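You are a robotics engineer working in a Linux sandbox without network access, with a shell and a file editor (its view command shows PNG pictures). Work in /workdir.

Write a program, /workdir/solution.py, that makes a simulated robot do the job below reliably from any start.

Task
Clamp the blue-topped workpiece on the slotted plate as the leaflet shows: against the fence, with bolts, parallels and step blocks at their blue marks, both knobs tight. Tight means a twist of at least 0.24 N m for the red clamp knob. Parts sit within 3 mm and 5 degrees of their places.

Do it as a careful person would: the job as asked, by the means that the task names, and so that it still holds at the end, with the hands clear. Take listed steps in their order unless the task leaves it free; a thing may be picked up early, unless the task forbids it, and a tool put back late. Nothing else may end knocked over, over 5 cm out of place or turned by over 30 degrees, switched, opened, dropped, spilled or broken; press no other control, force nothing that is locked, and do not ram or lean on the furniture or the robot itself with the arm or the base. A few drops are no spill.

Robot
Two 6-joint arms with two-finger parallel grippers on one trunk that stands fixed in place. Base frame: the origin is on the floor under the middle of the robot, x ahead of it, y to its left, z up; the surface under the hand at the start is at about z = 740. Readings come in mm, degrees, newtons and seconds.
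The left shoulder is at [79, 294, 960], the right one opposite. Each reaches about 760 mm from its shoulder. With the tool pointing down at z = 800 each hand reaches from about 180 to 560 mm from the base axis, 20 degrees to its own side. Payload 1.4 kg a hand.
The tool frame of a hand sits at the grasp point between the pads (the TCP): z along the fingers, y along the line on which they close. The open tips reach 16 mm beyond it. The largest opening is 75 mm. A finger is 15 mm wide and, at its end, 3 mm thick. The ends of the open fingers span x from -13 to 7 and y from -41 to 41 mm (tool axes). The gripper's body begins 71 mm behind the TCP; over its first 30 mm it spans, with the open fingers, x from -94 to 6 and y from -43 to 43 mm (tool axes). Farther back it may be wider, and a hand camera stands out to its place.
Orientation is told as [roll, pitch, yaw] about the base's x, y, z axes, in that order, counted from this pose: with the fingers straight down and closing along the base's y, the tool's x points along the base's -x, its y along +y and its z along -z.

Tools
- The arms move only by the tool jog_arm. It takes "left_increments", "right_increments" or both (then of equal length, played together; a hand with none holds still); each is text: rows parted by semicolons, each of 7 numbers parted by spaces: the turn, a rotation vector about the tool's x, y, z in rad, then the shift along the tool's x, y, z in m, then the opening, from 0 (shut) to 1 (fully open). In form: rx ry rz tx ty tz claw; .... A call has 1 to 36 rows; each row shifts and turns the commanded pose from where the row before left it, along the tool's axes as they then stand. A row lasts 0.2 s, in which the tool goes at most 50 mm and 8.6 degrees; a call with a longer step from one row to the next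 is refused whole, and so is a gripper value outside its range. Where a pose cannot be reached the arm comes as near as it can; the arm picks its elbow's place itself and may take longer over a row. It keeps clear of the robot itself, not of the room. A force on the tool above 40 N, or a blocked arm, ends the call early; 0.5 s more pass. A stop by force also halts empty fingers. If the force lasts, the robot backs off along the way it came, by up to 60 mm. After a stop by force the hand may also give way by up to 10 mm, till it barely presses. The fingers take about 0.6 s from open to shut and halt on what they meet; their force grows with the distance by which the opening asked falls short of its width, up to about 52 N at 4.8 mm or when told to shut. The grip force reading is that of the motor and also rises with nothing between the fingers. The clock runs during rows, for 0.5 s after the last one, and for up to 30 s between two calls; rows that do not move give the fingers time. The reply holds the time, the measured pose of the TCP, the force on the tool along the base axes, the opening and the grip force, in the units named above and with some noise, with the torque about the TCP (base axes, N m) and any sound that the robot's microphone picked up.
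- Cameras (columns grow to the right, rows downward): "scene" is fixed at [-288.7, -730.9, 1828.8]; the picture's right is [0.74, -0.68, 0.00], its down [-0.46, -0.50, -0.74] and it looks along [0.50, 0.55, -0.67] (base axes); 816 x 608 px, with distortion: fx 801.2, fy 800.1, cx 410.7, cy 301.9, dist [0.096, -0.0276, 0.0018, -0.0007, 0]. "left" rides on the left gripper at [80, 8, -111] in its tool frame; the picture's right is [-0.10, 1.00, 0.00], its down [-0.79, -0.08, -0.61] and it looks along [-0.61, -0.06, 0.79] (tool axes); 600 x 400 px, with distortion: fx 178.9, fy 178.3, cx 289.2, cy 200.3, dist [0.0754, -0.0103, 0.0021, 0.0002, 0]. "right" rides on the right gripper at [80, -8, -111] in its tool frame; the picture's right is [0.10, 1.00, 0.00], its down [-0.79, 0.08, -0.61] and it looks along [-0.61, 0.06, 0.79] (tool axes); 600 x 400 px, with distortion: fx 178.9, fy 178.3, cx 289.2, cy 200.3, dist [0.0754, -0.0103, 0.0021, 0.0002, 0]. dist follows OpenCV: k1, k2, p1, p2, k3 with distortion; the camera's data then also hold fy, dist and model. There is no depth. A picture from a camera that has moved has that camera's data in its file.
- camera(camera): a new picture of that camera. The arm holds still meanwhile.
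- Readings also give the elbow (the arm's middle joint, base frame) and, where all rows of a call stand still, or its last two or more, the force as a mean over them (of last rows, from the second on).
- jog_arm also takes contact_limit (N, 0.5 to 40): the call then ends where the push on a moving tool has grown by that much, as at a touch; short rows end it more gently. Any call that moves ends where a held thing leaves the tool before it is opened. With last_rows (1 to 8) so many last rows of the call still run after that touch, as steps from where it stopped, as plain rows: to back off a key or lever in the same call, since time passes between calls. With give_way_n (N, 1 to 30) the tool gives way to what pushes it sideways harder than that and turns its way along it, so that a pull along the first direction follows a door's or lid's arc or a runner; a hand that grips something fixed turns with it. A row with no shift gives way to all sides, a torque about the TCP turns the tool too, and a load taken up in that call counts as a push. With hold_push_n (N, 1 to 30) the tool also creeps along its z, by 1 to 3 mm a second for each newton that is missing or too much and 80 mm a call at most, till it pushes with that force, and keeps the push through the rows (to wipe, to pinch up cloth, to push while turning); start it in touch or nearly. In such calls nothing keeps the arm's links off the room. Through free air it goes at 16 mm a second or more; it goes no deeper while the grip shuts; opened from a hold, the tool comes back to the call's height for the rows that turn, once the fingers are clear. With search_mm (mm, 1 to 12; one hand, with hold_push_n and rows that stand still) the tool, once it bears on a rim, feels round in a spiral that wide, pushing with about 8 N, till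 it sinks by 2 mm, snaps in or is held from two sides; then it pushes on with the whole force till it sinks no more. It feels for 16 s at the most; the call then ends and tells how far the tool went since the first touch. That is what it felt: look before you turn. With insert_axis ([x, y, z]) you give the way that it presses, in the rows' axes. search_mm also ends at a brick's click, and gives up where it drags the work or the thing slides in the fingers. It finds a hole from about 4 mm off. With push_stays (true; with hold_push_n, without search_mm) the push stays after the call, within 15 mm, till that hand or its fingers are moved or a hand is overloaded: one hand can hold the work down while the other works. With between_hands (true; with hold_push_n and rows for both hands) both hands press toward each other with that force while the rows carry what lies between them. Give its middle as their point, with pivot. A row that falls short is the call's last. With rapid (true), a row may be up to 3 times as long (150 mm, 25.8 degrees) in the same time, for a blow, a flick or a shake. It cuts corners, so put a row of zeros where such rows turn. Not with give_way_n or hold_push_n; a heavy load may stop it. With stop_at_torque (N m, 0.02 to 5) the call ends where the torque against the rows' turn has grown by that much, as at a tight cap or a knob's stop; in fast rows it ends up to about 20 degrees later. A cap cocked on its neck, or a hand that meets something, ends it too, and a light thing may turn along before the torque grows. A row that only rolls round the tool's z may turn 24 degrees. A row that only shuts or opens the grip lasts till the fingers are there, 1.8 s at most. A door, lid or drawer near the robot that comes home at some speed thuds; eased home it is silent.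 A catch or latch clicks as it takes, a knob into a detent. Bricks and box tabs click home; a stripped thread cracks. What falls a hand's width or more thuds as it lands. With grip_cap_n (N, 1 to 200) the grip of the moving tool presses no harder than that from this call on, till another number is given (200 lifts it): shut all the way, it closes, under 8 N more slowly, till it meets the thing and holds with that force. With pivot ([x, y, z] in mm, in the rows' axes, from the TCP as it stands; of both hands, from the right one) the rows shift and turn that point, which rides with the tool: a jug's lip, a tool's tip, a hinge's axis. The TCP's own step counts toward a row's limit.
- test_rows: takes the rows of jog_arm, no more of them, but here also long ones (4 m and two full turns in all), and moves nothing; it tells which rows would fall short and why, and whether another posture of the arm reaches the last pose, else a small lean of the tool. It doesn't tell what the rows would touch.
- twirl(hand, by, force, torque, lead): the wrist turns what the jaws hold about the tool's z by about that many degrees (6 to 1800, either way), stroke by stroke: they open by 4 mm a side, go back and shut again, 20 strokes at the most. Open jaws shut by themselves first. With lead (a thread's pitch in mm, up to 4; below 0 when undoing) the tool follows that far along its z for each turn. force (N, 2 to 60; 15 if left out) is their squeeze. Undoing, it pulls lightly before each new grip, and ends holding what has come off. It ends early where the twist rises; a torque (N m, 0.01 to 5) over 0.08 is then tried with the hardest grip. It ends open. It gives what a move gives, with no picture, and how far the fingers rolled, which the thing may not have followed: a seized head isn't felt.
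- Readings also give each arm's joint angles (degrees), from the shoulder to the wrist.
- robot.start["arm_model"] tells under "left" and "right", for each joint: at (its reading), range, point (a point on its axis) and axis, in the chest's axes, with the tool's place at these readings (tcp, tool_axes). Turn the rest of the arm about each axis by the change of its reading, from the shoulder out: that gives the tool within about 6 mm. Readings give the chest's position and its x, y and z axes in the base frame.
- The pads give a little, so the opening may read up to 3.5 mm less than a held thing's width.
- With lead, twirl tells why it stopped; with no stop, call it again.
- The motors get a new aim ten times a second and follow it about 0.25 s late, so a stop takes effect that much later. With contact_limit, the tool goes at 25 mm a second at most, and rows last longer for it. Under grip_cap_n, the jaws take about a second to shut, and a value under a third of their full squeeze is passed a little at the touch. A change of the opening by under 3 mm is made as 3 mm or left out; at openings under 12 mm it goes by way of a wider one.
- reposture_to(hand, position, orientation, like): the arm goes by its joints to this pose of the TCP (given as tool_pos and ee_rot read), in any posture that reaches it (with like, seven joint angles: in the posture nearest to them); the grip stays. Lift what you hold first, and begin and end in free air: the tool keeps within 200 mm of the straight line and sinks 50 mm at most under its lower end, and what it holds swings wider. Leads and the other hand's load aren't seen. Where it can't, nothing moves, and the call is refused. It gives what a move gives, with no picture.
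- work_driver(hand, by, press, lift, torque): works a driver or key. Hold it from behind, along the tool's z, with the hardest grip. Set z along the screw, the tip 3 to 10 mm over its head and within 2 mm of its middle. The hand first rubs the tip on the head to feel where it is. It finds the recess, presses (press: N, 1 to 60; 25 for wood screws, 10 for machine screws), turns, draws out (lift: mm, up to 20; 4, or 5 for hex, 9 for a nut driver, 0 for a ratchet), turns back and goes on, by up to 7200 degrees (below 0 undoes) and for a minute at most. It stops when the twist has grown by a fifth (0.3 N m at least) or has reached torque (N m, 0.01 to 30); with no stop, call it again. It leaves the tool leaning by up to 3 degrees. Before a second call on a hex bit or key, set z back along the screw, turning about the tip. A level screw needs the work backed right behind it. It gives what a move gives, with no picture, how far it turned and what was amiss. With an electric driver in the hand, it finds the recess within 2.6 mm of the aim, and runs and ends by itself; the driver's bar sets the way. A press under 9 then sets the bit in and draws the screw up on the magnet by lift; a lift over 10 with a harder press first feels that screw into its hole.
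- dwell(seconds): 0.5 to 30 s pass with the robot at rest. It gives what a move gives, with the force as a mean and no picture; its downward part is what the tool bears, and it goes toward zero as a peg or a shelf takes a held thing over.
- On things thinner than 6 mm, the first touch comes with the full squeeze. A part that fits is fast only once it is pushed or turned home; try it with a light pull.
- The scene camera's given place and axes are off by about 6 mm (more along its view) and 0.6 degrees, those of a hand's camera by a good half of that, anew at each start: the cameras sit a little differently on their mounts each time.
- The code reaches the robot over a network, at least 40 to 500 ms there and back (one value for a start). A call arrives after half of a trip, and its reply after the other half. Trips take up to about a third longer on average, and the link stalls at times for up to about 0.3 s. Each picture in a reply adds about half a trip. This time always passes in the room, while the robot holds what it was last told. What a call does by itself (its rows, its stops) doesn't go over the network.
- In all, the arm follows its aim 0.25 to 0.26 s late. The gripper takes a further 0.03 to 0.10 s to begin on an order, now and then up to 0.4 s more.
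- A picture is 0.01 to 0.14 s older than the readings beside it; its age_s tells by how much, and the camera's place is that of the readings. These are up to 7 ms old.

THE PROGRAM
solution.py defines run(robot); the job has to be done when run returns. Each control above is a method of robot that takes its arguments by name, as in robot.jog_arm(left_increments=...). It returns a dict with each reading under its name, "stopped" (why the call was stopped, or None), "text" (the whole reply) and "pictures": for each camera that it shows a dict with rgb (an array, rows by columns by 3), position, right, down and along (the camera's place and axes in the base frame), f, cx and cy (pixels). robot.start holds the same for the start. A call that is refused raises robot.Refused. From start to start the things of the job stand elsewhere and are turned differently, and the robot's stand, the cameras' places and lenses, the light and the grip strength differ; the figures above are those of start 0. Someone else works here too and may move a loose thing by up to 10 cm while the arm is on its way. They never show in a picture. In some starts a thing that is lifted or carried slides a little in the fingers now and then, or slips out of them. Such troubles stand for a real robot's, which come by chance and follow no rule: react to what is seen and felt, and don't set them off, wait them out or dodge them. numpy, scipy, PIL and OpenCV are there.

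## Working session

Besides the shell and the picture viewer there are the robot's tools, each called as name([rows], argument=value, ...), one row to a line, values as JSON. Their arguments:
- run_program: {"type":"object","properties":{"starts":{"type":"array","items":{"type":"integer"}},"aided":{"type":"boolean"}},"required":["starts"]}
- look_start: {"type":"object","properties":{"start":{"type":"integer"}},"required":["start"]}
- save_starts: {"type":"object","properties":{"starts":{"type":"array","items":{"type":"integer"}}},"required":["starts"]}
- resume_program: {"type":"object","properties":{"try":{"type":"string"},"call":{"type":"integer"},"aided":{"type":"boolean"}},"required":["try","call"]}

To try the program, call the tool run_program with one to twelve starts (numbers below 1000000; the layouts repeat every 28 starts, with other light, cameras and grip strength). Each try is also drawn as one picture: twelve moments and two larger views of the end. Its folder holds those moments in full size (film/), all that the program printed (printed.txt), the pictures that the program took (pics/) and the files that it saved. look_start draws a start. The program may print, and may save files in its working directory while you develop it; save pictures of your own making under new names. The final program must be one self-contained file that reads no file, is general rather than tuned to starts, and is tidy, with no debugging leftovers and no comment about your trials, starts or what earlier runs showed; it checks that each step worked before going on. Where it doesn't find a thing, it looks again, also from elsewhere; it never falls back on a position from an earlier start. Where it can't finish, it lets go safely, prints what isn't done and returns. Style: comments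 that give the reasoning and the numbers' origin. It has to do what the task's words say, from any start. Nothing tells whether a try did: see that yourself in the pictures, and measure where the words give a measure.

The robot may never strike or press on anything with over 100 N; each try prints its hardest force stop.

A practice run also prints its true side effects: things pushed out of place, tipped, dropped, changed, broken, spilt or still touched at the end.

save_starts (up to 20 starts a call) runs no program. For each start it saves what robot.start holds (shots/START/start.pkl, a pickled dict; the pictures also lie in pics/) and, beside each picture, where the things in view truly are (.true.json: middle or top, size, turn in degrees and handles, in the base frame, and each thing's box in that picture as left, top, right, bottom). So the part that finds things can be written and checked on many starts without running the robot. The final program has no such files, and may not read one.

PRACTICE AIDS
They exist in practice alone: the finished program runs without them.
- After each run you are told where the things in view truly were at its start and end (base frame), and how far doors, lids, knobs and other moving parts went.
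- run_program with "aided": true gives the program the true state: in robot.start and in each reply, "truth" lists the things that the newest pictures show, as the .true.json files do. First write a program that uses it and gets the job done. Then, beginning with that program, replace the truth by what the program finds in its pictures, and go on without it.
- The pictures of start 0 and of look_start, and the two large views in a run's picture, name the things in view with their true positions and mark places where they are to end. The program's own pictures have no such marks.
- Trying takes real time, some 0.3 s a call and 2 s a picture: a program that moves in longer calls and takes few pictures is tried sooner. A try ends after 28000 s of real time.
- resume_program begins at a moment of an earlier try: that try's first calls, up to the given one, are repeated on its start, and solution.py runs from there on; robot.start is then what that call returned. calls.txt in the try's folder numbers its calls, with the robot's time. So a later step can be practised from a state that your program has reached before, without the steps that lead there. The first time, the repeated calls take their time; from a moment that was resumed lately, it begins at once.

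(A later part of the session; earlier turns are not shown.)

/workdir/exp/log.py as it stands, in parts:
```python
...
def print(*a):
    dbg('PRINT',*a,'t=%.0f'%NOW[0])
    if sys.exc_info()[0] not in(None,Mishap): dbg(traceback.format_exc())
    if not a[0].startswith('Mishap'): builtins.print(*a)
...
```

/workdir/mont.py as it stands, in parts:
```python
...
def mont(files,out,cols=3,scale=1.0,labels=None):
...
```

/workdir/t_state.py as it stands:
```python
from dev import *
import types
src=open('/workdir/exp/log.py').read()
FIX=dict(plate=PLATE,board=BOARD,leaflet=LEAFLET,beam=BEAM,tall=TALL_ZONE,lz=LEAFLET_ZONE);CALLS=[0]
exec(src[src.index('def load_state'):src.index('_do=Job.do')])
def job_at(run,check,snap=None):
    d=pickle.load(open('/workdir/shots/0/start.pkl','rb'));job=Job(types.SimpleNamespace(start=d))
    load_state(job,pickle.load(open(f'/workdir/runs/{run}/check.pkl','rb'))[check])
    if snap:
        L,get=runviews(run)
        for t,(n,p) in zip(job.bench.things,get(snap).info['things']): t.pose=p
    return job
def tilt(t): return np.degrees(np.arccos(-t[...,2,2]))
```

run_program(starts=[412,413,414,415,416,417,418,419,420,421,422,423], aided=false)

```text
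start 412: the program ran to its end; ended at 2449 s after 1473 calls; force stops 0; side effects: none; picture: runs/058_start412/film.png
truly, at the start (base frame, mm): stop fence middle [406.0, -446.0, 759.0], turned -12.0 degrees; blue-topped workpiece middle [204.0, 15.0, 750.0], turned 166.0 degrees; slot bolt middle [478.0, -322.0, 787.0], turned -89.0 degrees; short parallel middle [285.0, 124.0, 748.0], turned 140.0 degrees; tall step block middle [473.0, -20.0, 762.0], turned -17.0 degrees; strap clamp middle [389.0, 182.0, 745.0], turned -92.0 degrees; thick washer middle [328.0, -326.0, 759.0], turned -89.0 degrees; slot bolt middle [479.0, -390.0, 787.0], turned -89.0 degrees; short parallel middle [406.0, 124.0, 748.0], turned 93.0 degrees; tall step block middle [557.0, 181.0, 762.0], turned -92.0 degrees; strap clamp middle [500.0, 87.0, 745.0], turned -79.0 degrees; thick washer middle [329.0, -394.0, 759.0], turned -89.0 degrees; red clamp knob middle [251.0, -379.0, 758.0], turned 138.0 degrees; red clamp knob middle [277.0, -479.0, 752.0], turned -94.0 degrees; clamping kit board middle [368.0, -359.0, 752.0], turned -89.0 degrees; bearing cap middle [253.0, -495.0, 746.0], turned -11.0 degrees
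truly, at the end (base frame, mm): stop fence middle [382.0, -110.0, 779.0], turned 89.0 degrees; blue-topped workpiece middle [350.0, -110.0, 796.0], turned -90.0 degrees; slot bolt middle [350.0, -66.0, 796.0], turned -95.0 degrees; short parallel middle [337.0, -130.0, 778.0], turned -92.0 degrees; tall step block middle [351.0, -189.0, 792.0], turned -90.0 degrees; strap clamp middle [350.0, -56.0, 811.0], turned 89.0 degrees; thick washer middle [349.0, -152.0, 818.0], turned -11.0 degrees; slot bolt middle [350.0, -153.0, 796.0], turned -95.0 degrees; short parallel middle [339.0, -90.0, 778.0], turned 90.0 degrees; tall step block middle [350.0, -32.0, 792.0], turned 89.0 degrees; strap clamp middle [350.0, -164.0, 811.0], turned -90.0 degrees; thick washer middle [349.0, -66.0, 818.0], turned 67.0 degrees; red clamp knob middle [350.0, -153.0, 830.0], turned 152.0 degrees; red clamp knob middle [350.0, -66.0, 830.0], turned -90.0 degrees; bearing cap middle [252.0, -494.0, 746.0], turned -19.0 degrees; knurled bowl nut middle [235.0, 565.0, 755.0], turned 0.0 degrees
Mishap: a step block is not where it was expected.
Mishap: a strap is 2.0 mm off its place.
The workpiece is clamped.

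start 413: the program ran to its end; ended at 2844 s after 2145 calls; force stops 0; side effects: none; picture: runs/058_start413/film.png
truly, at the start (base frame, mm): stop fence middle [528.0, -366.0, 767.0], turned 32.0 degrees; blue-topped workpiece middle [371.0, 220.0, 750.0], turned 169.0 degrees; slot bolt middle [594.0, -279.0, 787.0], turned -79.0 degrees; short parallel middle [387.0, 6.0, 748.0], turned 103.0 degrees; tall step block middle [634.0, 106.0, 762.0], turned 76.0 degrees; strap clamp middle [544.0, 164.0, 745.0], turned -91.0 degrees; thick washer middle [447.0, -307.0, 759.0], turned -79.0 degrees; slot bolt middle [607.0, -346.0, 787.0], turned -79.0 degrees; short parallel middle [371.0, 108.0, 748.0], turned -72.0 degrees; tall step block middle [689.0, 199.0, 762.0], turned -154.0 degrees; strap clamp middle [600.0, 193.0, 745.0], turned -91.0 degrees; thick washer middle [460.0, -374.0, 759.0], turned -79.0 degrees; red clamp knob middle [352.0, -105.0, 750.0], turned -152.0 degrees; red clamp knob middle [362.0, -368.0, 758.0], turned -96.0 degrees; clamping kit board middle [493.0, -333.0, 752.0], turned -79.0 degrees; float bowl middle [260.0, 615.0, 766.0], turned 0.0 degrees
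truly, at the end (base frame, mm): stop fence middle [532.0, -60.0, 779.0], turned 90.0 degrees; blue-topped workpiece middle [500.0, -59.0, 796.0], turned -90.0 degrees; slot bolt middle [500.0, -18.0, 796.0], turned -95.0 degrees; short parallel middle [487.0, -80.0, 778.0], turned 90.0 degrees; tall step block middle [500.0, -138.0, 792.0], turned -89.0 degrees; strap clamp middle [500.0, -114.0, 811.0], turned -91.0 degrees; thick washer middle [499.0, -101.0, 818.0], turned -74.0 degrees; slot bolt middle [500.0, -102.0, 796.0], turned -95.0 degrees; short parallel middle [488.0, -40.0, 778.0], turned -90.0 degrees; tall step block middle [499.0, 18.0, 792.0], turned 90.0 degrees; strap clamp middle [500.0, -4.0, 811.0], turned 90.0 degrees; thick washer middle [500.0, -18.0, 818.0], turned -59.0 degrees; red clamp knob middle [500.0, -102.0, 830.0], turned -91.0 degrees; red clamp knob middle [500.0, -18.0, 830.0], turned -93.0 degrees; short gib strip middle [373.0, -586.0, 751.0], turned 0.0 degrees; bearing cap middle [430.0, -455.0, 746.0], turned 0.0 degrees
Mishap: the right arm was stopped (stopped in row 4 (right hand): the held thing left the tool; the commanded pose is now the measured one).
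Mishap: a step block is 2.7 mm off its place.
Mishap: a strap is not where it was expected.
Mishap: a strap is 1.9 mm off its place.
Mishap: a washer is not where it was expected.
The workpiece is clamped.

start 414: the program ran to its end; ended at 2157 s after 1423 calls; force stops 0; side effects: none; picture: runs/058_start414/film.png
truly, at the start (base frame, mm): stop fence middle [442.0, -229.0, 759.0], turned -25.0 degrees; blue-topped workpiece middle [266.0, 228.0, 750.0], turned -148.0 degrees; slot bolt middle [513.0, -325.0, 787.0], turned -90.0 degrees; short parallel middle [314.0, 121.0, 748.0], turned 180.0 degrees; tall step block middle [518.0, 65.0, 762.0], turned -18.0 degrees; strap clamp middle [445.0, 178.0, 745.0], turned -81.0 degrees; thick washer middle [363.0, -325.0, 759.0], turned -90.0 degrees; slot bolt middle [513.0, -393.0, 787.0], turned -90.0 degrees; short parallel middle [356.0, 184.0, 748.0], turned 158.0 degrees; tall step block middle [631.0, 214.0, 762.0], turned -48.0 degrees; strap clamp middle [510.0, 173.0, 745.0], turned 81.0 degrees; thick washer middle [363.0, -393.0, 759.0], turned -90.0 degrees; red clamp knob middle [263.0, -99.0, 750.0], turned -11.0 degrees; red clamp knob middle [315.0, -259.0, 750.0], turned 41.0 degrees; clamping kit board middle [403.0, -359.0, 752.0], turned -90.0 degrees; bearing cap middle [330.0, -455.0, 746.0], turned 0.0 degrees
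truly, at the end (base frame, mm): stop fence middle [432.0, -60.0, 779.0], turned 90.0 degrees; blue-topped workpiece middle [400.0, -61.0, 796.0], turned 90.0 degrees; slot bolt middle [400.0, -17.0, 796.0], turned -95.0 degrees; short parallel middle [388.0, -80.0, 778.0], turned -89.0 degrees; tall step block middle [399.0, -139.0, 792.0], turned -90.0 degrees; strap clamp middle [399.0, -116.0, 811.0], turned -89.0 degrees; thick washer middle [399.0, -102.0, 818.0], turned 84.0 degrees; slot bolt middle [400.0, -103.0, 796.0], turned -95.0 degrees; short parallel middle [388.0, -39.0, 778.0], turned 90.0 degrees; tall step block middle [401.0, 18.0, 792.0], turned 90.0 degrees; strap clamp middle [400.0, -7.0, 811.0], turned 89.0 degrees; thick washer middle [400.0, -17.0, 818.0], turned 78.0 degrees; red clamp knob middle [400.0, -102.0, 830.0], turned -84.0 degrees; red clamp knob middle [400.0, -17.0, 830.0], turned -34.0 degrees; bearing cap middle [330.0, -455.0, 746.0], turned 0.0 degrees; short gib strip middle [273.0, -586.0, 751.0], turned 0.0 degrees
The workpiece is clamped.

start 415: the program ran to its end; ended at 2693 s after 1775 calls; force stops 0; side effects: none; picture: runs/058_start415/film.png
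truly, at the start (base frame, mm): stop fence middle [541.0, -319.0, 767.0], turned 58.0 degrees; blue-topped workpiece middle [371.0, 113.0, 750.0], turned -60.0 degrees; slot bolt middle [587.0, -322.0, 787.0], turned -92.0 degrees; short parallel middle [450.0, 141.0, 748.0], turned -174.0 degrees; tall step block middle [597.0, 48.0, 762.0], turned -109.0 degrees; strap clamp middle [502.0, 130.0, 745.0], turned -87.0 degrees; thick washer middle [437.0, -317.0, 759.0], turned -92.0 degrees; slot bolt middle [584.0, -390.0, 787.0], turned -92.0 degrees; short parallel middle [304.0, 174.0, 748.0], turned 12.0 degrees; tall step block middle [715.0, 158.0, 762.0], turned 72.0 degrees; strap clamp middle [570.0, 171.0, 745.0], turned -65.0 degrees; thick washer middle [434.0, -385.0, 759.0], turned -92.0 degrees; red clamp knob middle [288.0, -298.0, 750.0], turned 132.0 degrees; red clamp knob middle [300.0, -482.0, 750.0], turned -12.0 degrees; red sealing washer middle [280.0, 565.0, 758.0], turned 0.0 degrees; knurled bowl nut middle [335.0, 565.0, 755.0], turned 0.0 degrees
truly, at the end (base frame, mm): stop fence middle [482.0, -110.0, 779.0], turned 90.0 degrees; blue-topped workpiece middle [450.0, -110.0, 796.0], turned 90.0 degrees; slot bolt middle [450.0, -67.0, 796.0], turned -95.0 degrees; short parallel middle [438.0, -130.0, 778.0], turned -90.0 degrees; tall step block middle [451.0, -189.0, 792.0], turned -89.0 degrees; strap clamp middle [450.0, -165.0, 811.0], turned -90.0 degrees; thick washer middle [450.0, -152.0, 818.0], turned -25.0 degrees; slot bolt middle [450.0, -153.0, 796.0], turned -95.0 degrees; short parallel middle [439.0, -90.0, 778.0], turned -90.0 degrees; tall step block middle [450.0, -32.0, 792.0], turned 90.0 degrees;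 strap clamp middle [450.0, -56.0, 811.0], turned 90.0 degrees; thick washer middle [450.0, -67.0, 818.0], turned -26.0 degrees; red clamp knob middle [450.0, -153.0, 830.0], turned 4.0 degrees; red clamp knob middle [450.0, -67.0, 830.0], turned 138.0 degrees; carburetor parts board middle [265.0, 565.0, 752.0], turned 0.0 degrees; bearing cap middle [380.0, -505.0, 746.0], turned 0.0 degrees
Mishap: a parallel is 2.4 mm off its place.
Mishap: a step block is 2.7 mm off its place.
The workpiece is clamped.

start 416: the program ran to its end; ended at 3285 s after 1805 calls; force stops 0; side effects: none; picture: runs/058_start416/film.png
truly, at the start (base frame, mm): stop fence middle [422.0, -184.0, 759.0], turned 85.0 degrees; blue-topped workpiece middle [266.0, 270.0, 750.0], turned -119.0 degrees; slot bolt middle [477.0, -254.0, 787.0], turned -88.0 degrees; short parallel middle [315.0, 187.0, 748.0], turned -133.0 degrees; tall step block middle [494.0, 196.0, 762.0], turned -96.0 degrees; strap clamp middle [385.0, 322.0, 745.0], turned 57.0 degrees; thick washer middle [328.0, -261.0, 759.0], turned -88.0 degrees; slot bolt middle [480.0, -322.0, 787.0], turned -88.0 degrees; short parallel middle [468.0, 308.0, 748.0], turned -86.0 degrees; tall step block middle [646.0, 264.0, 762.0], turned 6.0 degrees; strap clamp middle [513.0, 259.0, 745.0], turned -163.0 degrees; thick washer middle [330.0, -328.0, 759.0], turned -88.0 degrees; red clamp knob middle [275.0, -185.0, 750.0], turned -51.0 degrees; red clamp knob middle [233.0, -349.0, 758.0], turned 156.0 degrees; clamping kit board middle [369.0, -293.0, 752.0], turned -88.0 degrees; bearing cap middle [330.0, -405.0, 746.0], turned 0.0 degrees
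truly, at the end (base frame, mm): stop fence middle [432.0, -10.0, 779.0], turned 90.0 degrees; blue-topped workpiece middle [400.0, -11.0, 796.0], turned 90.0 degrees; slot bolt middle [400.0, 33.0, 796.0], turned -95.0 degrees; short parallel middle [388.0, -30.0, 778.0], turned -90.0 degrees; tall step block middle [400.0, -87.0, 792.0], turned -91.0 degrees; strap clamp middle [400.0, 45.0, 811.0], turned 92.0 degrees; thick washer middle [400.0, -53.0, 818.0], turned -27.0 degrees; slot bolt middle [400.0, -52.0, 796.0], turned -95.0 degrees; short parallel middle [389.0, 9.0, 778.0], turned -90.0 degrees; tall step block middle [400.0, 68.0, 792.0], turned 90.0 degrees; strap clamp middle [400.0, -65.0, 811.0], turned -90.0 degrees; thick washer middle [400.0, 33.0, 818.0], turned 58.0 degrees; red clamp knob middle [400.0, -52.0, 830.0], turned 6.0 degrees; red clamp knob middle [400.0, 33.0, 830.0], turned -31.0 degrees; short gib strip middle [273.0, -536.0, 751.0], turned 0.0 degrees; long gib strip middle [323.0, -548.0, 751.0], turned 0.0 degrees
Mishap: a parallel is 4.1 mm off its place.
Mishap: the left arm was stopped (stopped in row 15 (left hand): the held thing left the tool; the commanded pose is now the measured one).
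Mishap: a strap has crept 2.6 mm off its place.
The workpiece is clamped.

start 417: the program ran to its end; ended at 3070 s after 1926 calls; force stops 0; side effects: none; picture: runs/058_start417/film.png
truly, at the start (base frame, mm): stop fence middle [649.0, -379.0, 761.0], turned 136.0 degrees; blue-topped workpiece middle [386.0, 238.0, 750.0], turned 173.0 degrees; slot bolt middle [685.0, -319.0, 787.0], turned -88.0 degrees; short parallel middle [354.0, 42.0, 748.0], turned 159.0 degrees; tall step block middle [643.0, -61.0, 762.0], turned -21.0 degrees; strap clamp middle [522.0, 152.0, 745.0], turned -18.0 degrees; thick washer middle [535.0, -326.0, 759.0], turned -88.0 degrees; slot bolt middle [688.0, -387.0, 787.0], turned -88.0 degrees; short parallel middle [476.0, 239.0, 748.0], turned 176.0 degrees; tall step block middle [651.0, 169.0, 762.0], turned -34.0 degrees; strap clamp middle [582.0, 232.0, 745.0], turned -83.0 degrees; thick washer middle [538.0, -394.0, 759.0], turned -88.0 degrees; red clamp knob middle [382.0, -233.0, 750.0], turned -144.0 degrees; red clamp knob middle [391.0, -292.0, 750.0], turned 7.0 degrees; short gib strip middle [373.0, -586.0, 751.0], turned 0.0 degrees; long gib strip middle [423.0, -598.0, 751.0], turned 0.0 degrees
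truly, at the end (base frame, mm): stop fence middle [532.0, -60.0, 779.0], turned 90.0 degrees; blue-topped workpiece middle [500.0, -61.0, 796.0], turned -90.0 degrees; slot bolt middle [500.0, -17.0, 796.0], turned -95.0 degrees; short parallel middle [489.0, -80.0, 778.0], turned 90.0 degrees; tall step block middle [499.0, -138.0, 792.0], turned -90.0 degrees; strap clamp middle [500.0, -115.0, 811.0], turned -90.0 degrees; thick washer middle [500.0, -102.0, 818.0], turned -48.0 degrees; slot bolt middle [500.0, -103.0, 796.0], turned -95.0 degrees; short parallel middle [487.0, -40.0, 778.0], turned -89.0 degrees; tall step block middle [501.0, 17.0, 792.0], turned 90.0 degrees; strap clamp middle [500.0, -5.0, 811.0], turned 89.0 degrees; thick washer middle [500.0, -17.0, 818.0], turned -49.0 degrees; red clamp knob middle [500.0, -103.0, 830.0], turned 146.0 degrees; red clamp knob middle [500.0, -18.0, 830.0], turned -59.0 degrees; float bowl middle [260.0, 615.0, 766.0], turned 0.0 degrees; red sealing washer middle [330.0, 615.0, 758.0], turned 0.0 degrees
Mishap: a parallel is not where it was expected.
Mishap: a knob is 2.2 mm off its place.
The workpiece is clamped.

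start 418: the program ran to its end; ended at 2833 s after 1494 calls; force stops 0; side effects: none; picture: runs/058_start418/film.png
truly, at the start (base frame, mm): stop fence middle [536.0, -327.0, 759.0], turned 133.0 degrees; blue-topped workpiece middle [246.0, 261.0, 750.0], turned -112.0 degrees; slot bolt middle [454.0, -224.0, 787.0], turned -91.0 degrees; short parallel middle [218.0, 145.0, 748.0], turned -130.0 degrees; tall step block middle [477.0, 116.0, 762.0], turned -109.0 degrees; strap clamp middle [395.0, 243.0, 745.0], turned -90.0 degrees; thick washer middle [304.0, -221.0, 759.0], turned -91.0 degrees; slot bolt middle [452.0, -292.0, 787.0], turned -91.0 degrees; short parallel middle [315.0, 227.0, 748.0], turned -1.0 degrees; tall step block middle [500.0, 292.0, 762.0], turned -25.0 degrees; strap clamp middle [465.0, 193.0, 745.0], turned -86.0 degrees; thick washer middle [302.0, -289.0, 759.0], turned -91.0 degrees; red clamp knob middle [219.0, -153.0, 750.0], turned -18.0 degrees; red clamp knob middle [197.0, -381.0, 750.0], turned -36.0 degrees; clamping kit board middle [343.0, -256.0, 752.0], turned -91.0 degrees; bearing cap middle [280.0, -405.0, 746.0], turned 0.0 degrees
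truly, at the end (base frame, mm): stop fence middle [382.0, -10.0, 779.0], turned -91.0 degrees; blue-topped workpiece middle [350.0, -11.0, 796.0], turned 89.0 degrees; slot bolt middle [350.0, 34.0, 796.0], turned -95.0 degrees; short parallel middle [338.0, -31.0, 778.0], turned 90.0 degrees; tall step block middle [349.0, -88.0, 792.0], turned -90.0 degrees; strap clamp middle [350.0, 44.0, 811.0], turned 89.0 degrees; thick washer middle [349.0, -53.0, 818.0], turned -10.0 degrees; slot bolt middle [350.0, -53.0, 796.0], turned -95.0 degrees; short parallel middle [338.0, 9.0, 778.0], turned 90.0 degrees; tall step block middle [351.0, 68.0, 792.0], turned 89.0 degrees; strap clamp middle [349.0, -64.0, 811.0], turned -90.0 degrees; thick washer middle [350.0, 33.0, 818.0], turned 121.0 degrees; red clamp knob middle [350.0, -53.0, 830.0], turned 146.0 degrees; red clamp knob middle [350.0, 34.0, 830.0], turned -1.0 degrees; short gib strip middle [223.0, -536.0, 751.0], turned 0.0 degrees; long gib strip middle [273.0, -548.0, 751.0], turned 0.0 degrees
Mishap: the left arm was stopped (stopped in row 11 (left hand): the held thing left the tool; the commanded pose is now the measured one).
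Mishap: a parallel has slid too far in the fingers.
The workpiece is clamped.

start 419: the program ran to its end; ended at 3353 s after 2308 calls; force stops 0; side effects: none; picture: runs/058_start419/film.png
truly, at the start (base frame, mm): stop fence middle [485.0, -267.0, 759.0], turned 89.0 degrees; blue-topped workpiece middle [265.0, 219.0, 750.0], turned 149.0 degrees; slot bolt middle [517.0, -349.0, 787.0], turned -84.0 degrees; short parallel middle [316.0, 111.0, 748.0], turned -7.0 degrees; tall step block middle [526.0, -20.0, 762.0], turned -39.0 degrees; strap clamp middle [432.0, 116.0, 745.0], turned 70.0 degrees; thick washer middle [368.0, -365.0, 759.0], turned -84.0 degrees; slot bolt middle [524.0, -417.0, 787.0], turned -84.0 degrees; short parallel middle [474.0, 193.0, 748.0], turned 82.0 degrees; tall step block middle [553.0, 227.0, 762.0], turned 91.0 degrees; strap clamp middle [494.0, 113.0, 745.0], turned -105.0 degrees; thick washer middle [375.0, -433.0, 759.0], turned -84.0 degrees; red clamp knob middle [268.0, -260.0, 750.0], turned -146.0 degrees; red clamp knob middle [238.0, -389.0, 750.0], turned -51.0 degrees; clamping kit board middle [411.0, -395.0, 752.0], turned -84.0 degrees; knurled bowl nut middle [285.0, 565.0, 755.0], turned 0.0 degrees
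truly, at the end (base frame, mm): stop fence middle [432.0, -110.0, 779.0], turned 90.0 degrees; blue-topped workpiece middle [400.0, -111.0, 796.0], turned -90.0 degrees; slot bolt middle [400.0, -67.0, 796.0], turned -95.0 degrees; short parallel middle [389.0, -130.0, 778.0], turned -91.0 degrees; tall step block middle [400.0, -188.0, 792.0], turned -89.0 degrees; strap clamp middle [400.0, -165.0, 811.0], turned -91.0 degrees; thick washer middle [400.0, -152.0, 818.0], turned -10.0 degrees; slot bolt middle [400.0, -153.0, 796.0], turned -95.0 degrees; short parallel middle [389.0, -90.0, 778.0], turned -91.0 degrees; tall step block middle [400.0, -32.0, 792.0], turned 92.0 degrees; strap clamp middle [401.0, -56.0, 811.0], turned 89.0 degrees; thick washer middle [400.0, -68.0, 818.0], turned 136.0 degrees; red clamp knob middle [400.0, -153.0, 830.0], turned -38.0 degrees; red clamp knob middle [400.0, -68.0, 830.0], turned -43.0 degrees; red sealing washer middle [230.0, 565.0, 758.0], turned 0.0 degrees; knurled bowl nut middle [285.0, 565.0, 755.0], turned 0.0 degrees
Mishap: a bolt does not sit in the fingers as it should.
Mishap: a bolt does not show in its place.
Mishap: a bolt does not show in its place.
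Mishap: a bolt does not show in its place.
Mishap: a bolt does not show in its place.
Mishap: a bolt does not show in its place.
Mishap: a parallel is not where it was expected.
Mishap: the left arm was stopped (stopped in row 7 (left hand): the held thing left the tool; the commanded pose is now the measured one).
Mishap: a parallel is not where it was expected.
Mishap: a parallel met something before it was down.
Mishap: a parallel is 3.2 mm off its place.
Mishap: a parallel is no longer in its place.
Mishap: the right arm was stopped (stopped in row 6 (right hand): the held thing left the tool; the commanded pose is now the measured one).
Mishap: a strap met something before it was down.
Mishap: a strap has crept 2.6 mm off its place.
The workpiece is clamped.

start 420: the program ran to its end; ended at 2294 s after 1495 calls; force stops 0; side effects: none; picture: runs/058_start420/film.png
truly, at the start (base frame, mm): stop fence middle [513.0, -127.0, 759.0], turned -157.0 degrees; blue-topped workpiece middle [262.0, 322.0, 750.0], turned 96.0 degrees; slot bolt middle [532.0, -225.0, 787.0], turned -93.0 degrees; short parallel middle [271.0, 242.0, 748.0], turned 72.0 degrees; tall step block middle [543.0, 125.0, 762.0], turned 83.0 degrees; strap clamp middle [409.0, 266.0, 745.0], turned -81.0 degrees; thick washer middle [382.0, -218.0, 759.0], turned -93.0 degrees; slot bolt middle [529.0, -293.0, 787.0], turned -93.0 degrees; short parallel middle [352.0, 281.0, 748.0], turned -173.0 degrees; tall step block middle [644.0, 345.0, 762.0], turned -131.0 degrees; strap clamp middle [538.0, 217.0, 745.0], turned -94.0 degrees; thick washer middle [379.0, -285.0, 759.0], turned -93.0 degrees; red clamp knob middle [253.0, -9.0, 750.0], turned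 -31.0 degrees; red clamp knob middle [317.0, -272.0, 758.0], turned 178.0 degrees; short gib strip middle [273.0, -486.0, 751.0], turned 0.0 degrees; long gib strip middle [323.0, -498.0, 751.0], turned 0.0 degrees
truly, at the end (base frame, mm): stop fence middle [432.0, 40.0, 779.0], turned -90.0 degrees; blue-topped workpiece middle [399.0, 40.0, 796.0], turned 90.0 degrees; slot bolt middle [400.0, 84.0, 796.0], turned -95.0 degrees; short parallel middle [389.0, 20.0, 778.0], turned -89.0 degrees; tall step block middle [399.0, -38.0, 792.0], turned -90.0 degrees; strap clamp middle [400.0, 94.0, 811.0], turned 90.0 degrees; thick washer middle [400.0, -3.0, 818.0], turned 121.0 degrees; slot bolt middle [400.0, -2.0, 796.0], turned -95.0 degrees; short parallel middle [388.0, 59.0, 778.0], turned -90.0 degrees; tall step block middle [400.0, 119.0, 792.0], turned 90.0 degrees; strap clamp middle [400.0, -14.0, 811.0], turned -90.0 degrees; thick washer middle [400.0, 84.0, 818.0], turned 120.0 degrees; red clamp knob middle [400.0, -2.0, 830.0], turned -83.0 degrees; red clamp knob middle [400.0, 84.0, 830.0], turned 43.0 degrees; short gib strip middle [273.0, -486.0, 751.0], turned 0.0 degrees; long gib strip middle [323.0, -498.0, 751.0], turned 0.0 degrees
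Mishap: a parallel is 2.2 mm off its place.
Mishap: a parallel is 4.6 mm off its place.
The workpiece is clamped.

start 421: the program ran to its end; ended at 2273 s after 1620 calls; force stops 0; side effects: none; picture: runs/058_start421/film.png
truly, at the start (base frame, mm): stop fence middle [597.0, -270.0, 759.0], turned 64.0 degrees; blue-topped workpiece middle [293.0, 365.0, 750.0], turned -88.0 degrees; slot bolt middle [586.0, -125.0, 787.0], turned -91.0 degrees; short parallel middle [381.0, 279.0, 748.0], turned -87.0 degrees; tall step block middle [669.0, 317.0, 762.0], turned -158.0 degrees; strap clamp middle [586.0, 256.0, 745.0], turned -54.0 degrees; thick washer middle [436.0, -122.0, 759.0], turned -91.0 degrees; slot bolt middle [585.0, -193.0, 787.0], turned -91.0 degrees; short parallel middle [401.0, 372.0, 748.0], turned -160.0 degrees; tall step block middle [672.0, 385.0, 762.0], turned 18.0 degrees; strap clamp middle [606.0, 342.0, 745.0], turned -91.0 degrees; thick washer middle [435.0, -190.0, 759.0], turned -91.0 degrees; red clamp knob middle [291.0, -142.0, 750.0], turned -163.0 degrees; red clamp knob middle [296.0, -272.0, 750.0], turned 35.0 degrees; clamping kit board middle [475.0, -157.0, 752.0], turned -91.0 degrees; bearing cap middle [380.0, -305.0, 746.0], turned 0.0 degrees
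truly, at the end (base frame, mm): stop fence middle [482.0, 90.0, 779.0], turned 90.0 degrees; blue-topped workpiece middle [450.0, 88.0, 796.0], turned -90.0 degrees; slot bolt middle [450.0, 133.0, 796.0], turned -95.0 degrees; short parallel middle [438.0, 69.0, 778.0], turned -90.0 degrees; tall step block middle [450.0, 11.0, 792.0], turned -90.0 degrees; strap clamp middle [450.0, 35.0, 811.0], turned -89.0 degrees; thick washer middle [449.0, 47.0, 818.0], turned 124.0 degrees; slot bolt middle [450.0, 48.0, 796.0], turned -95.0 degrees; short parallel middle [436.0, 110.0, 778.0], turned -91.0 degrees; tall step block middle [450.0, 168.0, 792.0], turned 89.0 degrees; strap clamp middle [450.0, 143.0, 811.0], turned 90.0 degrees; thick washer middle [450.0, 133.0, 818.0], turned -33.0 degrees; red clamp knob middle [450.0, 48.0, 830.0], turned 88.0 degrees; red clamp knob middle [450.0, 133.0, 830.0], turned -134.0 degrees; short gib strip middle [323.0, -436.0, 751.0], turned 0.0 degrees; long gib strip middle [373.0, -448.0, 751.0], turned 0.0 degrees
Mishap: a parallel is 2.0 mm off its place.
Mishap: a parallel is 2.0 mm off its place.
Mishap: the left arm was stopped (stopped in row 5 (left hand): the held thing left the tool; the commanded pose is now the measured one).
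Mishap: a step block is 1.9 mm off its place.
The workpiece is clamped.

start 422: the program ran to its end; ended at 2129 s after 1506 calls; force stops 0; side effects: none; picture: runs/058_start422/film.png
truly, at the start (base frame, mm): stop fence middle [494.0, -190.0, 769.0], turned -97.0 degrees; blue-topped workpiece middle [299.0, 210.0, 750.0], turned -100.0 degrees; slot bolt middle [567.0, -158.0, 787.0], turned -74.0 degrees; short parallel middle [378.0, 261.0, 748.0], turned -23.0 degrees; tall step block middle [597.0, 235.0, 762.0], turned -172.0 degrees; strap clamp middle [489.0, 232.0, 745.0], turned 179.0 degrees; thick washer middle [422.0, -198.0, 759.0], turned -74.0 degrees; slot bolt middle [585.0, -223.0, 787.0], turned -74.0 degrees; short parallel middle [482.0, 313.0, 748.0], turned 91.0 degrees; tall step block middle [649.0, 330.0, 762.0], turned -121.0 degrees; strap clamp middle [570.0, 319.0, 745.0], turned -136.0 degrees; thick washer middle [440.0, -263.0, 759.0], turned -74.0 degrees; red clamp knob middle [339.0, -68.0, 750.0], turned 119.0 degrees; red clamp knob middle [386.0, -243.0, 758.0], turned 121.0 degrees; short gib strip middle [323.0, -486.0, 751.0], turned 0.0 degrees; long gib strip middle [373.0, -498.0, 751.0], turned 0.0 degrees
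truly, at the end (base frame, mm): stop fence middle [482.0, 40.0, 779.0], turned -90.0 degrees; blue-topped workpiece middle [450.0, 41.0, 796.0], turned -90.0 degrees; slot bolt middle [450.0, 84.0, 796.0], turned -95.0 degrees; short parallel middle [439.0, 20.0, 778.0], turned -90.0 degrees; tall step block middle [449.0, -38.0, 792.0], turned -90.0 degrees; strap clamp middle [450.0, -14.0, 811.0], turned -91.0 degrees; thick washer middle [450.0, -3.0, 818.0], turned 114.0 degrees; slot bolt middle [450.0, -2.0, 796.0], turned -95.0 degrees; short parallel middle [438.0, 60.0, 778.0], turned 90.0 degrees; tall step block middle [451.0, 118.0, 792.0], turned 90.0 degrees; strap clamp middle [450.0, 95.0, 811.0], turned 90.0 degrees; thick washer middle [450.0, 83.0, 818.0], turned -15.0 degrees; red clamp knob middle [450.0, -2.0, 830.0], turned 19.0 degrees; red clamp knob middle [450.0, 83.0, 830.0], turned 39.0 degrees; short gib strip middle [323.0, -486.0, 751.0], turned 0.0 degrees; long gib strip middle [373.0, -498.0, 751.0], turned 0.0 degrees
Mishap: a step block is 1.5 mm off its place.
The workpiece is clamped.

start 423: the program ran to its end; ended at 2778 s after 1753 calls; force stops 0; side effects: none; picture: runs/058_start423/film.png
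truly, at the start (base frame, mm): stop fence middle [531.0, -80.0, 759.0], turned 153.0 degrees; blue-topped workpiece middle [262.0, 272.0, 750.0], turned -30.0 degrees; slot bolt middle [517.0, -248.0, 787.0], turned -86.0 degrees; short parallel middle [275.0, 88.0, 748.0], turned -17.0 degrees; tall step block middle [497.0, 155.0, 762.0], turned 91.0 degrees; strap clamp middle [429.0, 250.0, 745.0], turned -95.0 degrees; thick washer middle [367.0, -257.0, 759.0], turned -86.0 degrees; slot bolt middle [521.0, -316.0, 787.0], turned -86.0 degrees; short parallel middle [353.0, 219.0, 748.0], turned -7.0 degrees; tall step block middle [645.0, 259.0, 762.0], turned -64.0 degrees; strap clamp middle [578.0, 231.0, 745.0], turned -60.0 degrees; thick washer middle [371.0, -325.0, 759.0], turned -86.0 degrees; red clamp knob middle [292.0, -193.0, 750.0], turned -67.0 degrees; red clamp knob middle [223.0, -346.0, 750.0], turned -57.0 degrees; clamping kit board middle [409.0, -288.0, 752.0], turned -86.0 degrees; bearing cap middle [330.0, -405.0, 746.0], turned 0.0 degrees
truly, at the end (base frame, mm): stop fence middle [432.0, -10.0, 779.0], turned -90.0 degrees; blue-topped workpiece middle [400.0, -10.0, 796.0], turned -90.0 degrees; slot bolt middle [400.0, 32.0, 796.0], turned -95.0 degrees; short parallel middle [387.0, -29.0, 778.0], turned 91.0 degrees; tall step block middle [401.0, -88.0, 792.0], turned -90.0 degrees; strap clamp middle [400.0, -64.0, 811.0], turned -90.0 degrees; thick washer middle [401.0, -53.0, 818.0], turned -26.0 degrees; slot bolt middle [400.0, -53.0, 796.0], turned -95.0 degrees; short parallel middle [388.0, 10.0, 778.0], turned 90.0 degrees; tall step block middle [400.0, 69.0, 792.0], turned 90.0 degrees; strap clamp middle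 [400.0, 43.0, 811.0], turned 90.0 degrees; thick washer middle [400.0, 33.0, 818.0], turned 50.0 degrees; red clamp knob middle [400.0, -53.0, 830.0], turned 141.0 degrees; red clamp knob middle [400.0, 32.0, 830.0], turned 97.0 degrees; short gib strip middle [273.0, -536.0, 751.0], turned 0.0 degrees; bearing cap middle [330.0, -405.0, 746.0], turned 0.0 degrees
Mishap: the right arm was stopped (stopped in row 6 (right hand): the held thing left the tool; the commanded pose is now the measured one).
Mishap: a parallel is 2.6 mm off its place.
Mishap: the left arm was stopped (stopped in row 5 (left hand): the held thing left the tool; the commanded pose is now the measured one).
Mishap: a step block is 2.1 mm off its place.
Mishap: a step block is 4.1 mm off its place.
The workpiece is clamped.
```

View /workdir/runs/058_start419/film.png

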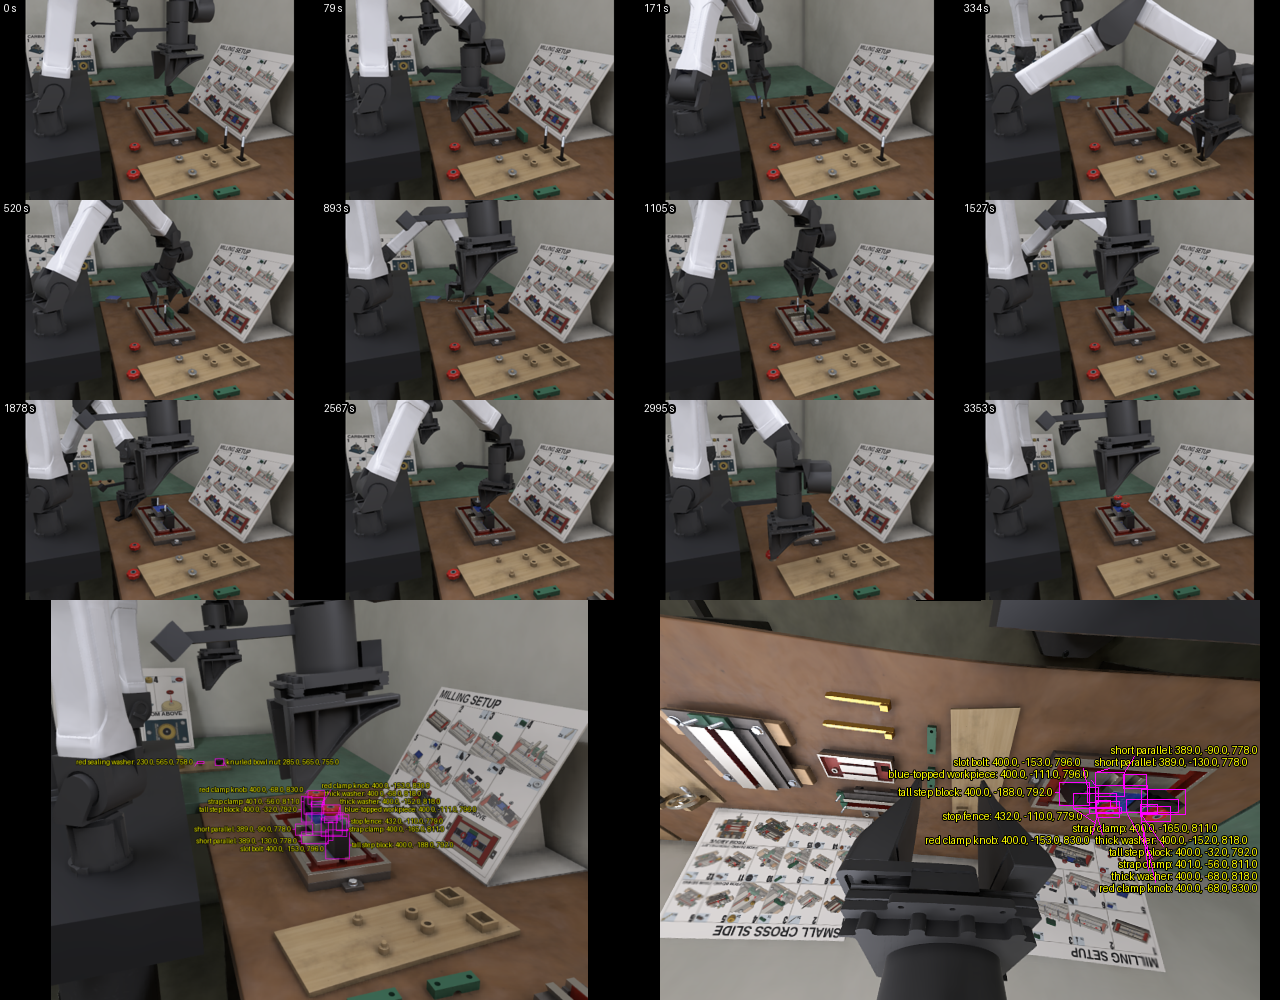

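```bash
cd /workdir && ls runs/058_start419 && ls runs/058_start419/pics | wc -l && head -5 runs/058_start419/calls.txt | cut -c1-250 && cat runs/058_start419/printed.txt | head -30 && cat src/87_winder.py
```

```text
calls.txt
film
film.png
pics
printed.txt
solution.py
1054
1 2.2 s jog_arm
2 4.8 s jog_arm
3 5.6 s reposture_to
4 6.9 s jog_arm
5 7.0 s camera
Mishap: a bolt does not sit in the fingers as it should.
Mishap: a bolt does not show in its place.
Mishap: a bolt does not show in its place.
Mishap: a bolt does not show in its place.
Mishap: a bolt does not show in its place.
Mishap: a bolt does not show in its place.
Mishap: a parallel is not where it was expected.
Mishap: the left arm was stopped (stopped in row 7 (left hand): the held thing left the tool; the commanded pose is now the measured one).
Mishap: a parallel is not where it was expected.
Mishap: a parallel met something before it was down.
Mishap: a parallel is 3.2 mm off its place.
Mishap: a parallel is no longer in its place.
Mishap: the right arm was stopped (stopped in row 6 (right hand): the held thing left the tool; the commanded pose is now the measured one).
Mishap: a strap met something before it was down.
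Mishap: a strap has crept 2.6 mm off its place.
The workpiece is clamped.


# ---------------------------------------------------------------- winding a knob tight

class Winder:
    """Turns a knob stroke by stroke about the place where it has to end.

    The tool's z lies beside the wrist's axis and is read some degrees wrong, so the strokes are
    made with the whole, calibrated arm. A grip that closes along the slot also draws the loose
    bolt back to its mark.
    """

    # In N m over the free-running reading. The first is half as much again as is asked for; a
    # weak grip slips on the lobes before that, and then a lasting twist of the second will do.
    TIGHT, FIRM = 0.37, 0.28
    OPENING = 48.0  # the lobes span 32 mm
    PITCH = 1.25
    MOST_TURNS = 12  # five take up the play; many more mean that something is wrong

    def __init__(self, handler, knob, goal):
        self.handler, self.knob, self.axis = handler, knob, goal[:3, 3]
        seated = raised(goal, 1.5) @ turn(Z, heading_of(knob.pose))
        relief, options = handler.bench.relief([knob]), []
        for stroke in (180, 135, 90, 45):  # the lobes repeat every 45 degrees
            moves = [about(self.axis, turn(Z, -angle)) for angle in range(45, stroke + 1, 45)]
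            for closing, toll in ((Y, 0), (None, 1.5)):
                stop = Stop(handler.rig, KNOB, seated @ KNOB.symmetry, relief, moves, 15, toll, closing)
                move = Move(stop, stop)
                options.append((move.cost + 300 / stroke, stroke, move))
        _, self.stroke, self.move = min(options, key=lambda option: option[0])
        self.arm, self.home = self.move.feasible().arm, self.move.start @ inv(self.move.hold)
        self.idle = {}  # for each angle of the stroke the least torque: the arm's own friction
        # Friction leads the hand astray by up to 4 mm, and the loose bolt with it, but much the
        # same way in each stroke. So each stroke corrects the next.
        self.marks = np.arange(0, self.stroke + 1, 22.5)
        self.corrections = np.zeros((3, len(self.marks)))
        self.step, self.firm_steps = 22.5, 0

    def tool(self, angle):
        return about(self.axis, turn(Z, -angle)) @ self.home

    def swing(self, start, end, free=False, corrected=False):
        angles = np.linspace(start, end, int(np.ceil(abs(end - start) / 7.5)) + 1)[1:]
        tools = self.tool(angles)
        tools[:, :3, 3] += corrected * np.array([np.interp(angles, self.marks, row)
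                                                 for row in self.corrections]).T
        self.arm.follow(self.arm.joints(tools), 40, free)

    def twist_felt(self, angle):
        torque = self.arm.reply[self.arm.name + "_wrist_torque"][Z]
        mark = np.ceil(angle / 45)
        self.idle[mark] = min(self.idle.get(mark, 0.15), max(torque, 0.06))
        return torque - self.idle[mark]

    def wind(self):
        """One stroke; returns whether the knob is tight."""
        angle = 0
        while angle < self.stroke:
            step = min(self.step, self.stroke - angle)
            self.swing(angle, angle + step, corrected=True)
            angle += step
            felt = self.twist_felt(angle)
            self.firm_steps += felt > self.FIRM
            if felt > self.TIGHT or self.firm_steps > 9:
                return True
            if felt > 0.2:  # it grows by about 0.15 N m in 45 degrees
                self.step = 15
            miss = self.arm.miss(self.tool(angle), Handler.PAD_MIDDLE)[:3]
            self.corrections[:, self.marks == angle] += 0.5 * miss[:, None]
            self.corrections = self.corrections.clip(-4, 4)
        return False

    def let_go(self, turned):
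        knob, arm = self.knob, self.arm
        height = max(knob.pose[Z, 3] - self.PITCH * turned / 360, self.axis[Z])
        knob.pose = shift(*self.axis[:2], height) @ turn(Z, heading_of(arm.tool @ self.move.hold))
        arm.relax()
        arm.grip(self.OPENING)

    def leave(self):
        self.handler.lift(self.arm)
        self.handler.scout.review([self.knob], height=1.5)

    def loosen(self):
        """Two turns back set the bolt and the strap free again."""
        self.handler.straddle(self.knob, self.move)
        for _ in range(720 // self.stroke):
            self.swing(0, self.stroke, free=True)
            self.handler.close(self.knob, self.move)
            self.swing(self.stroke, 0)
            self.let_go(-self.stroke)
        self.leave()

    def tighten(self):
        handler, arm, knob = self.handler, self.arm, self.knob
        handler.straddle(knob, self.move)
        for _ in range(self.MOST_TURNS * 360 // self.stroke):
            arm.settle(self.home, [0.9, 0.7, 2, 1.5, 1.5, 3], handler.PAD_MIDDLE)
            handler.close(knob, self.move)
            tight = self.wind()
            self.let_go(self.stroke)
            if tight:
                return self.leave()
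            self.swing(self.stroke, 0, free=True)
            arm.synchronise()
            handler.rig.snap(arm)
        raise Mishap("a knob does not get tight")
```

```bash
cd /workdir && ls runs/058_start419/pics | head -8; python - <<'E'
import re
n=0
out=[]
for l in open('runs/058_start419/calls.txt'):
    c,t,_,k=l.split()[:4]
    if k=='camera':
        n+=1
        if 130<float(t)<800: out.append('%d:%.0f'%(n,float(t)))
print(' '.join(out))
E
cat mont.py | head -20; cat t_407.py | head -60
```

```text
000_left.json
000_left.png
000_right.json
000_right.png
000_scene.json
000_scene.png
006_left.json
006_left.png
29:138 30:139 31:151 32:155 33:163 34:183 35:188 36:193 37:198 38:215 39:216 40:227 41:232 42:234 43:238 44:240 45:268 46:276 47:279 48:285 49:289 50:295 51:299 52:305 53:310 54:316 55:324 56:325 57:340 58:343 59:347 60:353 61:355 62:374 63:380 64:383 65:388 66:392 67:398 68:402 69:408 70:412 71:418 72:422 73:428 74:432 75:438 76:442 77:448 78:452 79:458 80:463 81:468 82:472 83:476 84:484 85:486 86:493 87:496 88:498 89:500 90:502 91:512 92:514 93:521 94:532 95:537 96:552 97:554 98:560 99:566 100:569 101:571 102:575 103:580 104:585 105:594 106:600 107:605 108:609 109:614 110:625 111:630 112:639 113:644 114:649 115:651 116:658 117:667 118:671 119:676 120:679 121:692 122:696 123:707 124:711 125:722 126:725 127:731 128:736 129:748 130:752 131:763 132:767 133:777 134:780 135:787 136:792 137:794 138:797 139:798
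import sys,cv2,numpy as np
def mont(files,out,cols=3,scale=1.0,labels=None):
    ims=[cv2.imread(f) if isinstance(f,str) else f for f in files]
    ims=[cv2.resize(i,None,fx=scale,fy=scale,interpolation=cv2.INTER_AREA if scale<1 else cv2.INTER_CUBIC) for i in ims]
    h=max(i.shape[0] for i in ims);w=max(i.shape[1] for i in ims)
    rows=(len(ims)+cols-1)//cols
    M=np.zeros((rows*h,cols*w,3),np.uint8)
    for k,i in enumerate(ims):
        r,c=divmod(k,cols);M[r*h:r*h+i.shape[0],c*w:c*w+i.shape[1]]=i
        if labels: cv2.putText(M,str(labels[k]),(c*w+5,r*h+18),0,0.6,(0,255,255),2)
    cv2.imwrite(out,M)
if __name__=='__main__':
    mont(sys.argv[4:],sys.argv[1],int(sys.argv[2]),float(sys.argv[3]),labels=[f.split('/')[-1][:-4] for f in sys.argv[4:]])
from t_state import *
job=job_at('055_start407','last')
def share(kind,pose): return (PLATE.distance(apply(raised(pose,3),kind.skin))<-2).mean()
print('phantom',share(STRAP,shift(-28,138,-13)@turn(X,90)@shift(z=-5)),'bolt',[share(BOLT,lengthwise(dx,43,SLOT_FLOOR+dz)).round(2) for dx in (0,1.5) for dz in (-2,0,2)],'fence',share(FENCE,lengthwise(32,0,-12)))
def rebuild(f,opening=41):
    p=load(f);name='left' if 'left' in f else 'right';arm=job.rig.arms[name=='right'];side=arm.side
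    pose=shift(*p['position']);pose[:3,:3]=Rotation.from_matrix(np.c_[p['right'],p['down'],p['along']]).as_matrix()
    q=backward(pose@inv(CAMERA_MOUNT[side]),side);tool=arm.model.tool(q);cam=tool@arm.model.mount()
    v=View(p,cam,hand_blockers(tool,opening),arm.brown)
    F=Fit([v],PLATE_MARKS,np.eye(4),np.diag([2,2,3,.5,.5,.5]),job.bench.solids()[1:])
    if F.count>150 and F.support>.5: cam=inv(F.pose)@cam;tool=inv(F.pose)@tool
    v=View(p,cam,hand_blockers(tool,opening),arm.brown);v.n=f.split('/')[-1].split('_')[0];v.tool=tool;v.F=F;v.name=name;return v
fs=sorted(glob.glob('runs/054_start407/pics/*.png'),key=lambda f:int(f.split('/')[-1].split('_')[0]))
T=job.placed[STRAP,1];W=job.placed[WORKPIECE,0];B=job.placed[BLOCK,1]
if __name__=='__main__':
  print(len(fs))
  for f in fs[-135:]:
    v=rebuild(f)
    if v.F.count<150 or v.F.support<.5 or norm(v.tool[:2,3])>140: continue
    p=lengthwise(0,53,36,1);F=Fit([v],STRAP.solid,p,flat_doubt(p,2,2,.15),job.bench.solids([T]))
    if F.support>.4 and F.count>50: print(v.n,v.name[0],'tcp',v.tool[:3,3].round(),'strap',F.pose[:2,3].round(1),'%.1f s %.2f n %d'%(heading_of(F.pose),F.support,F.count))
```

```bash
cd /workdir && export OMP_NUM_THREADS=1 && python - <<'E'
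import glob
from mont import mont
fs=sorted([f for f in glob.glob('runs/058_start419/pics/*.png') if not f.split('/')[-1].startswith('000')],key=lambda f:int(f.split('/')[-1].split('_')[0]))
idx=[61,62,63,64,65,66,67,68,69,70,71,72]
mont([fs[i-1] for i in idx],'tmp/m419.png',3,0.8,labels=['%d %s'%(i,fs[i-1].split('/')[-1][:-4]) for i in idx])
E
```

```text
(no output)
```

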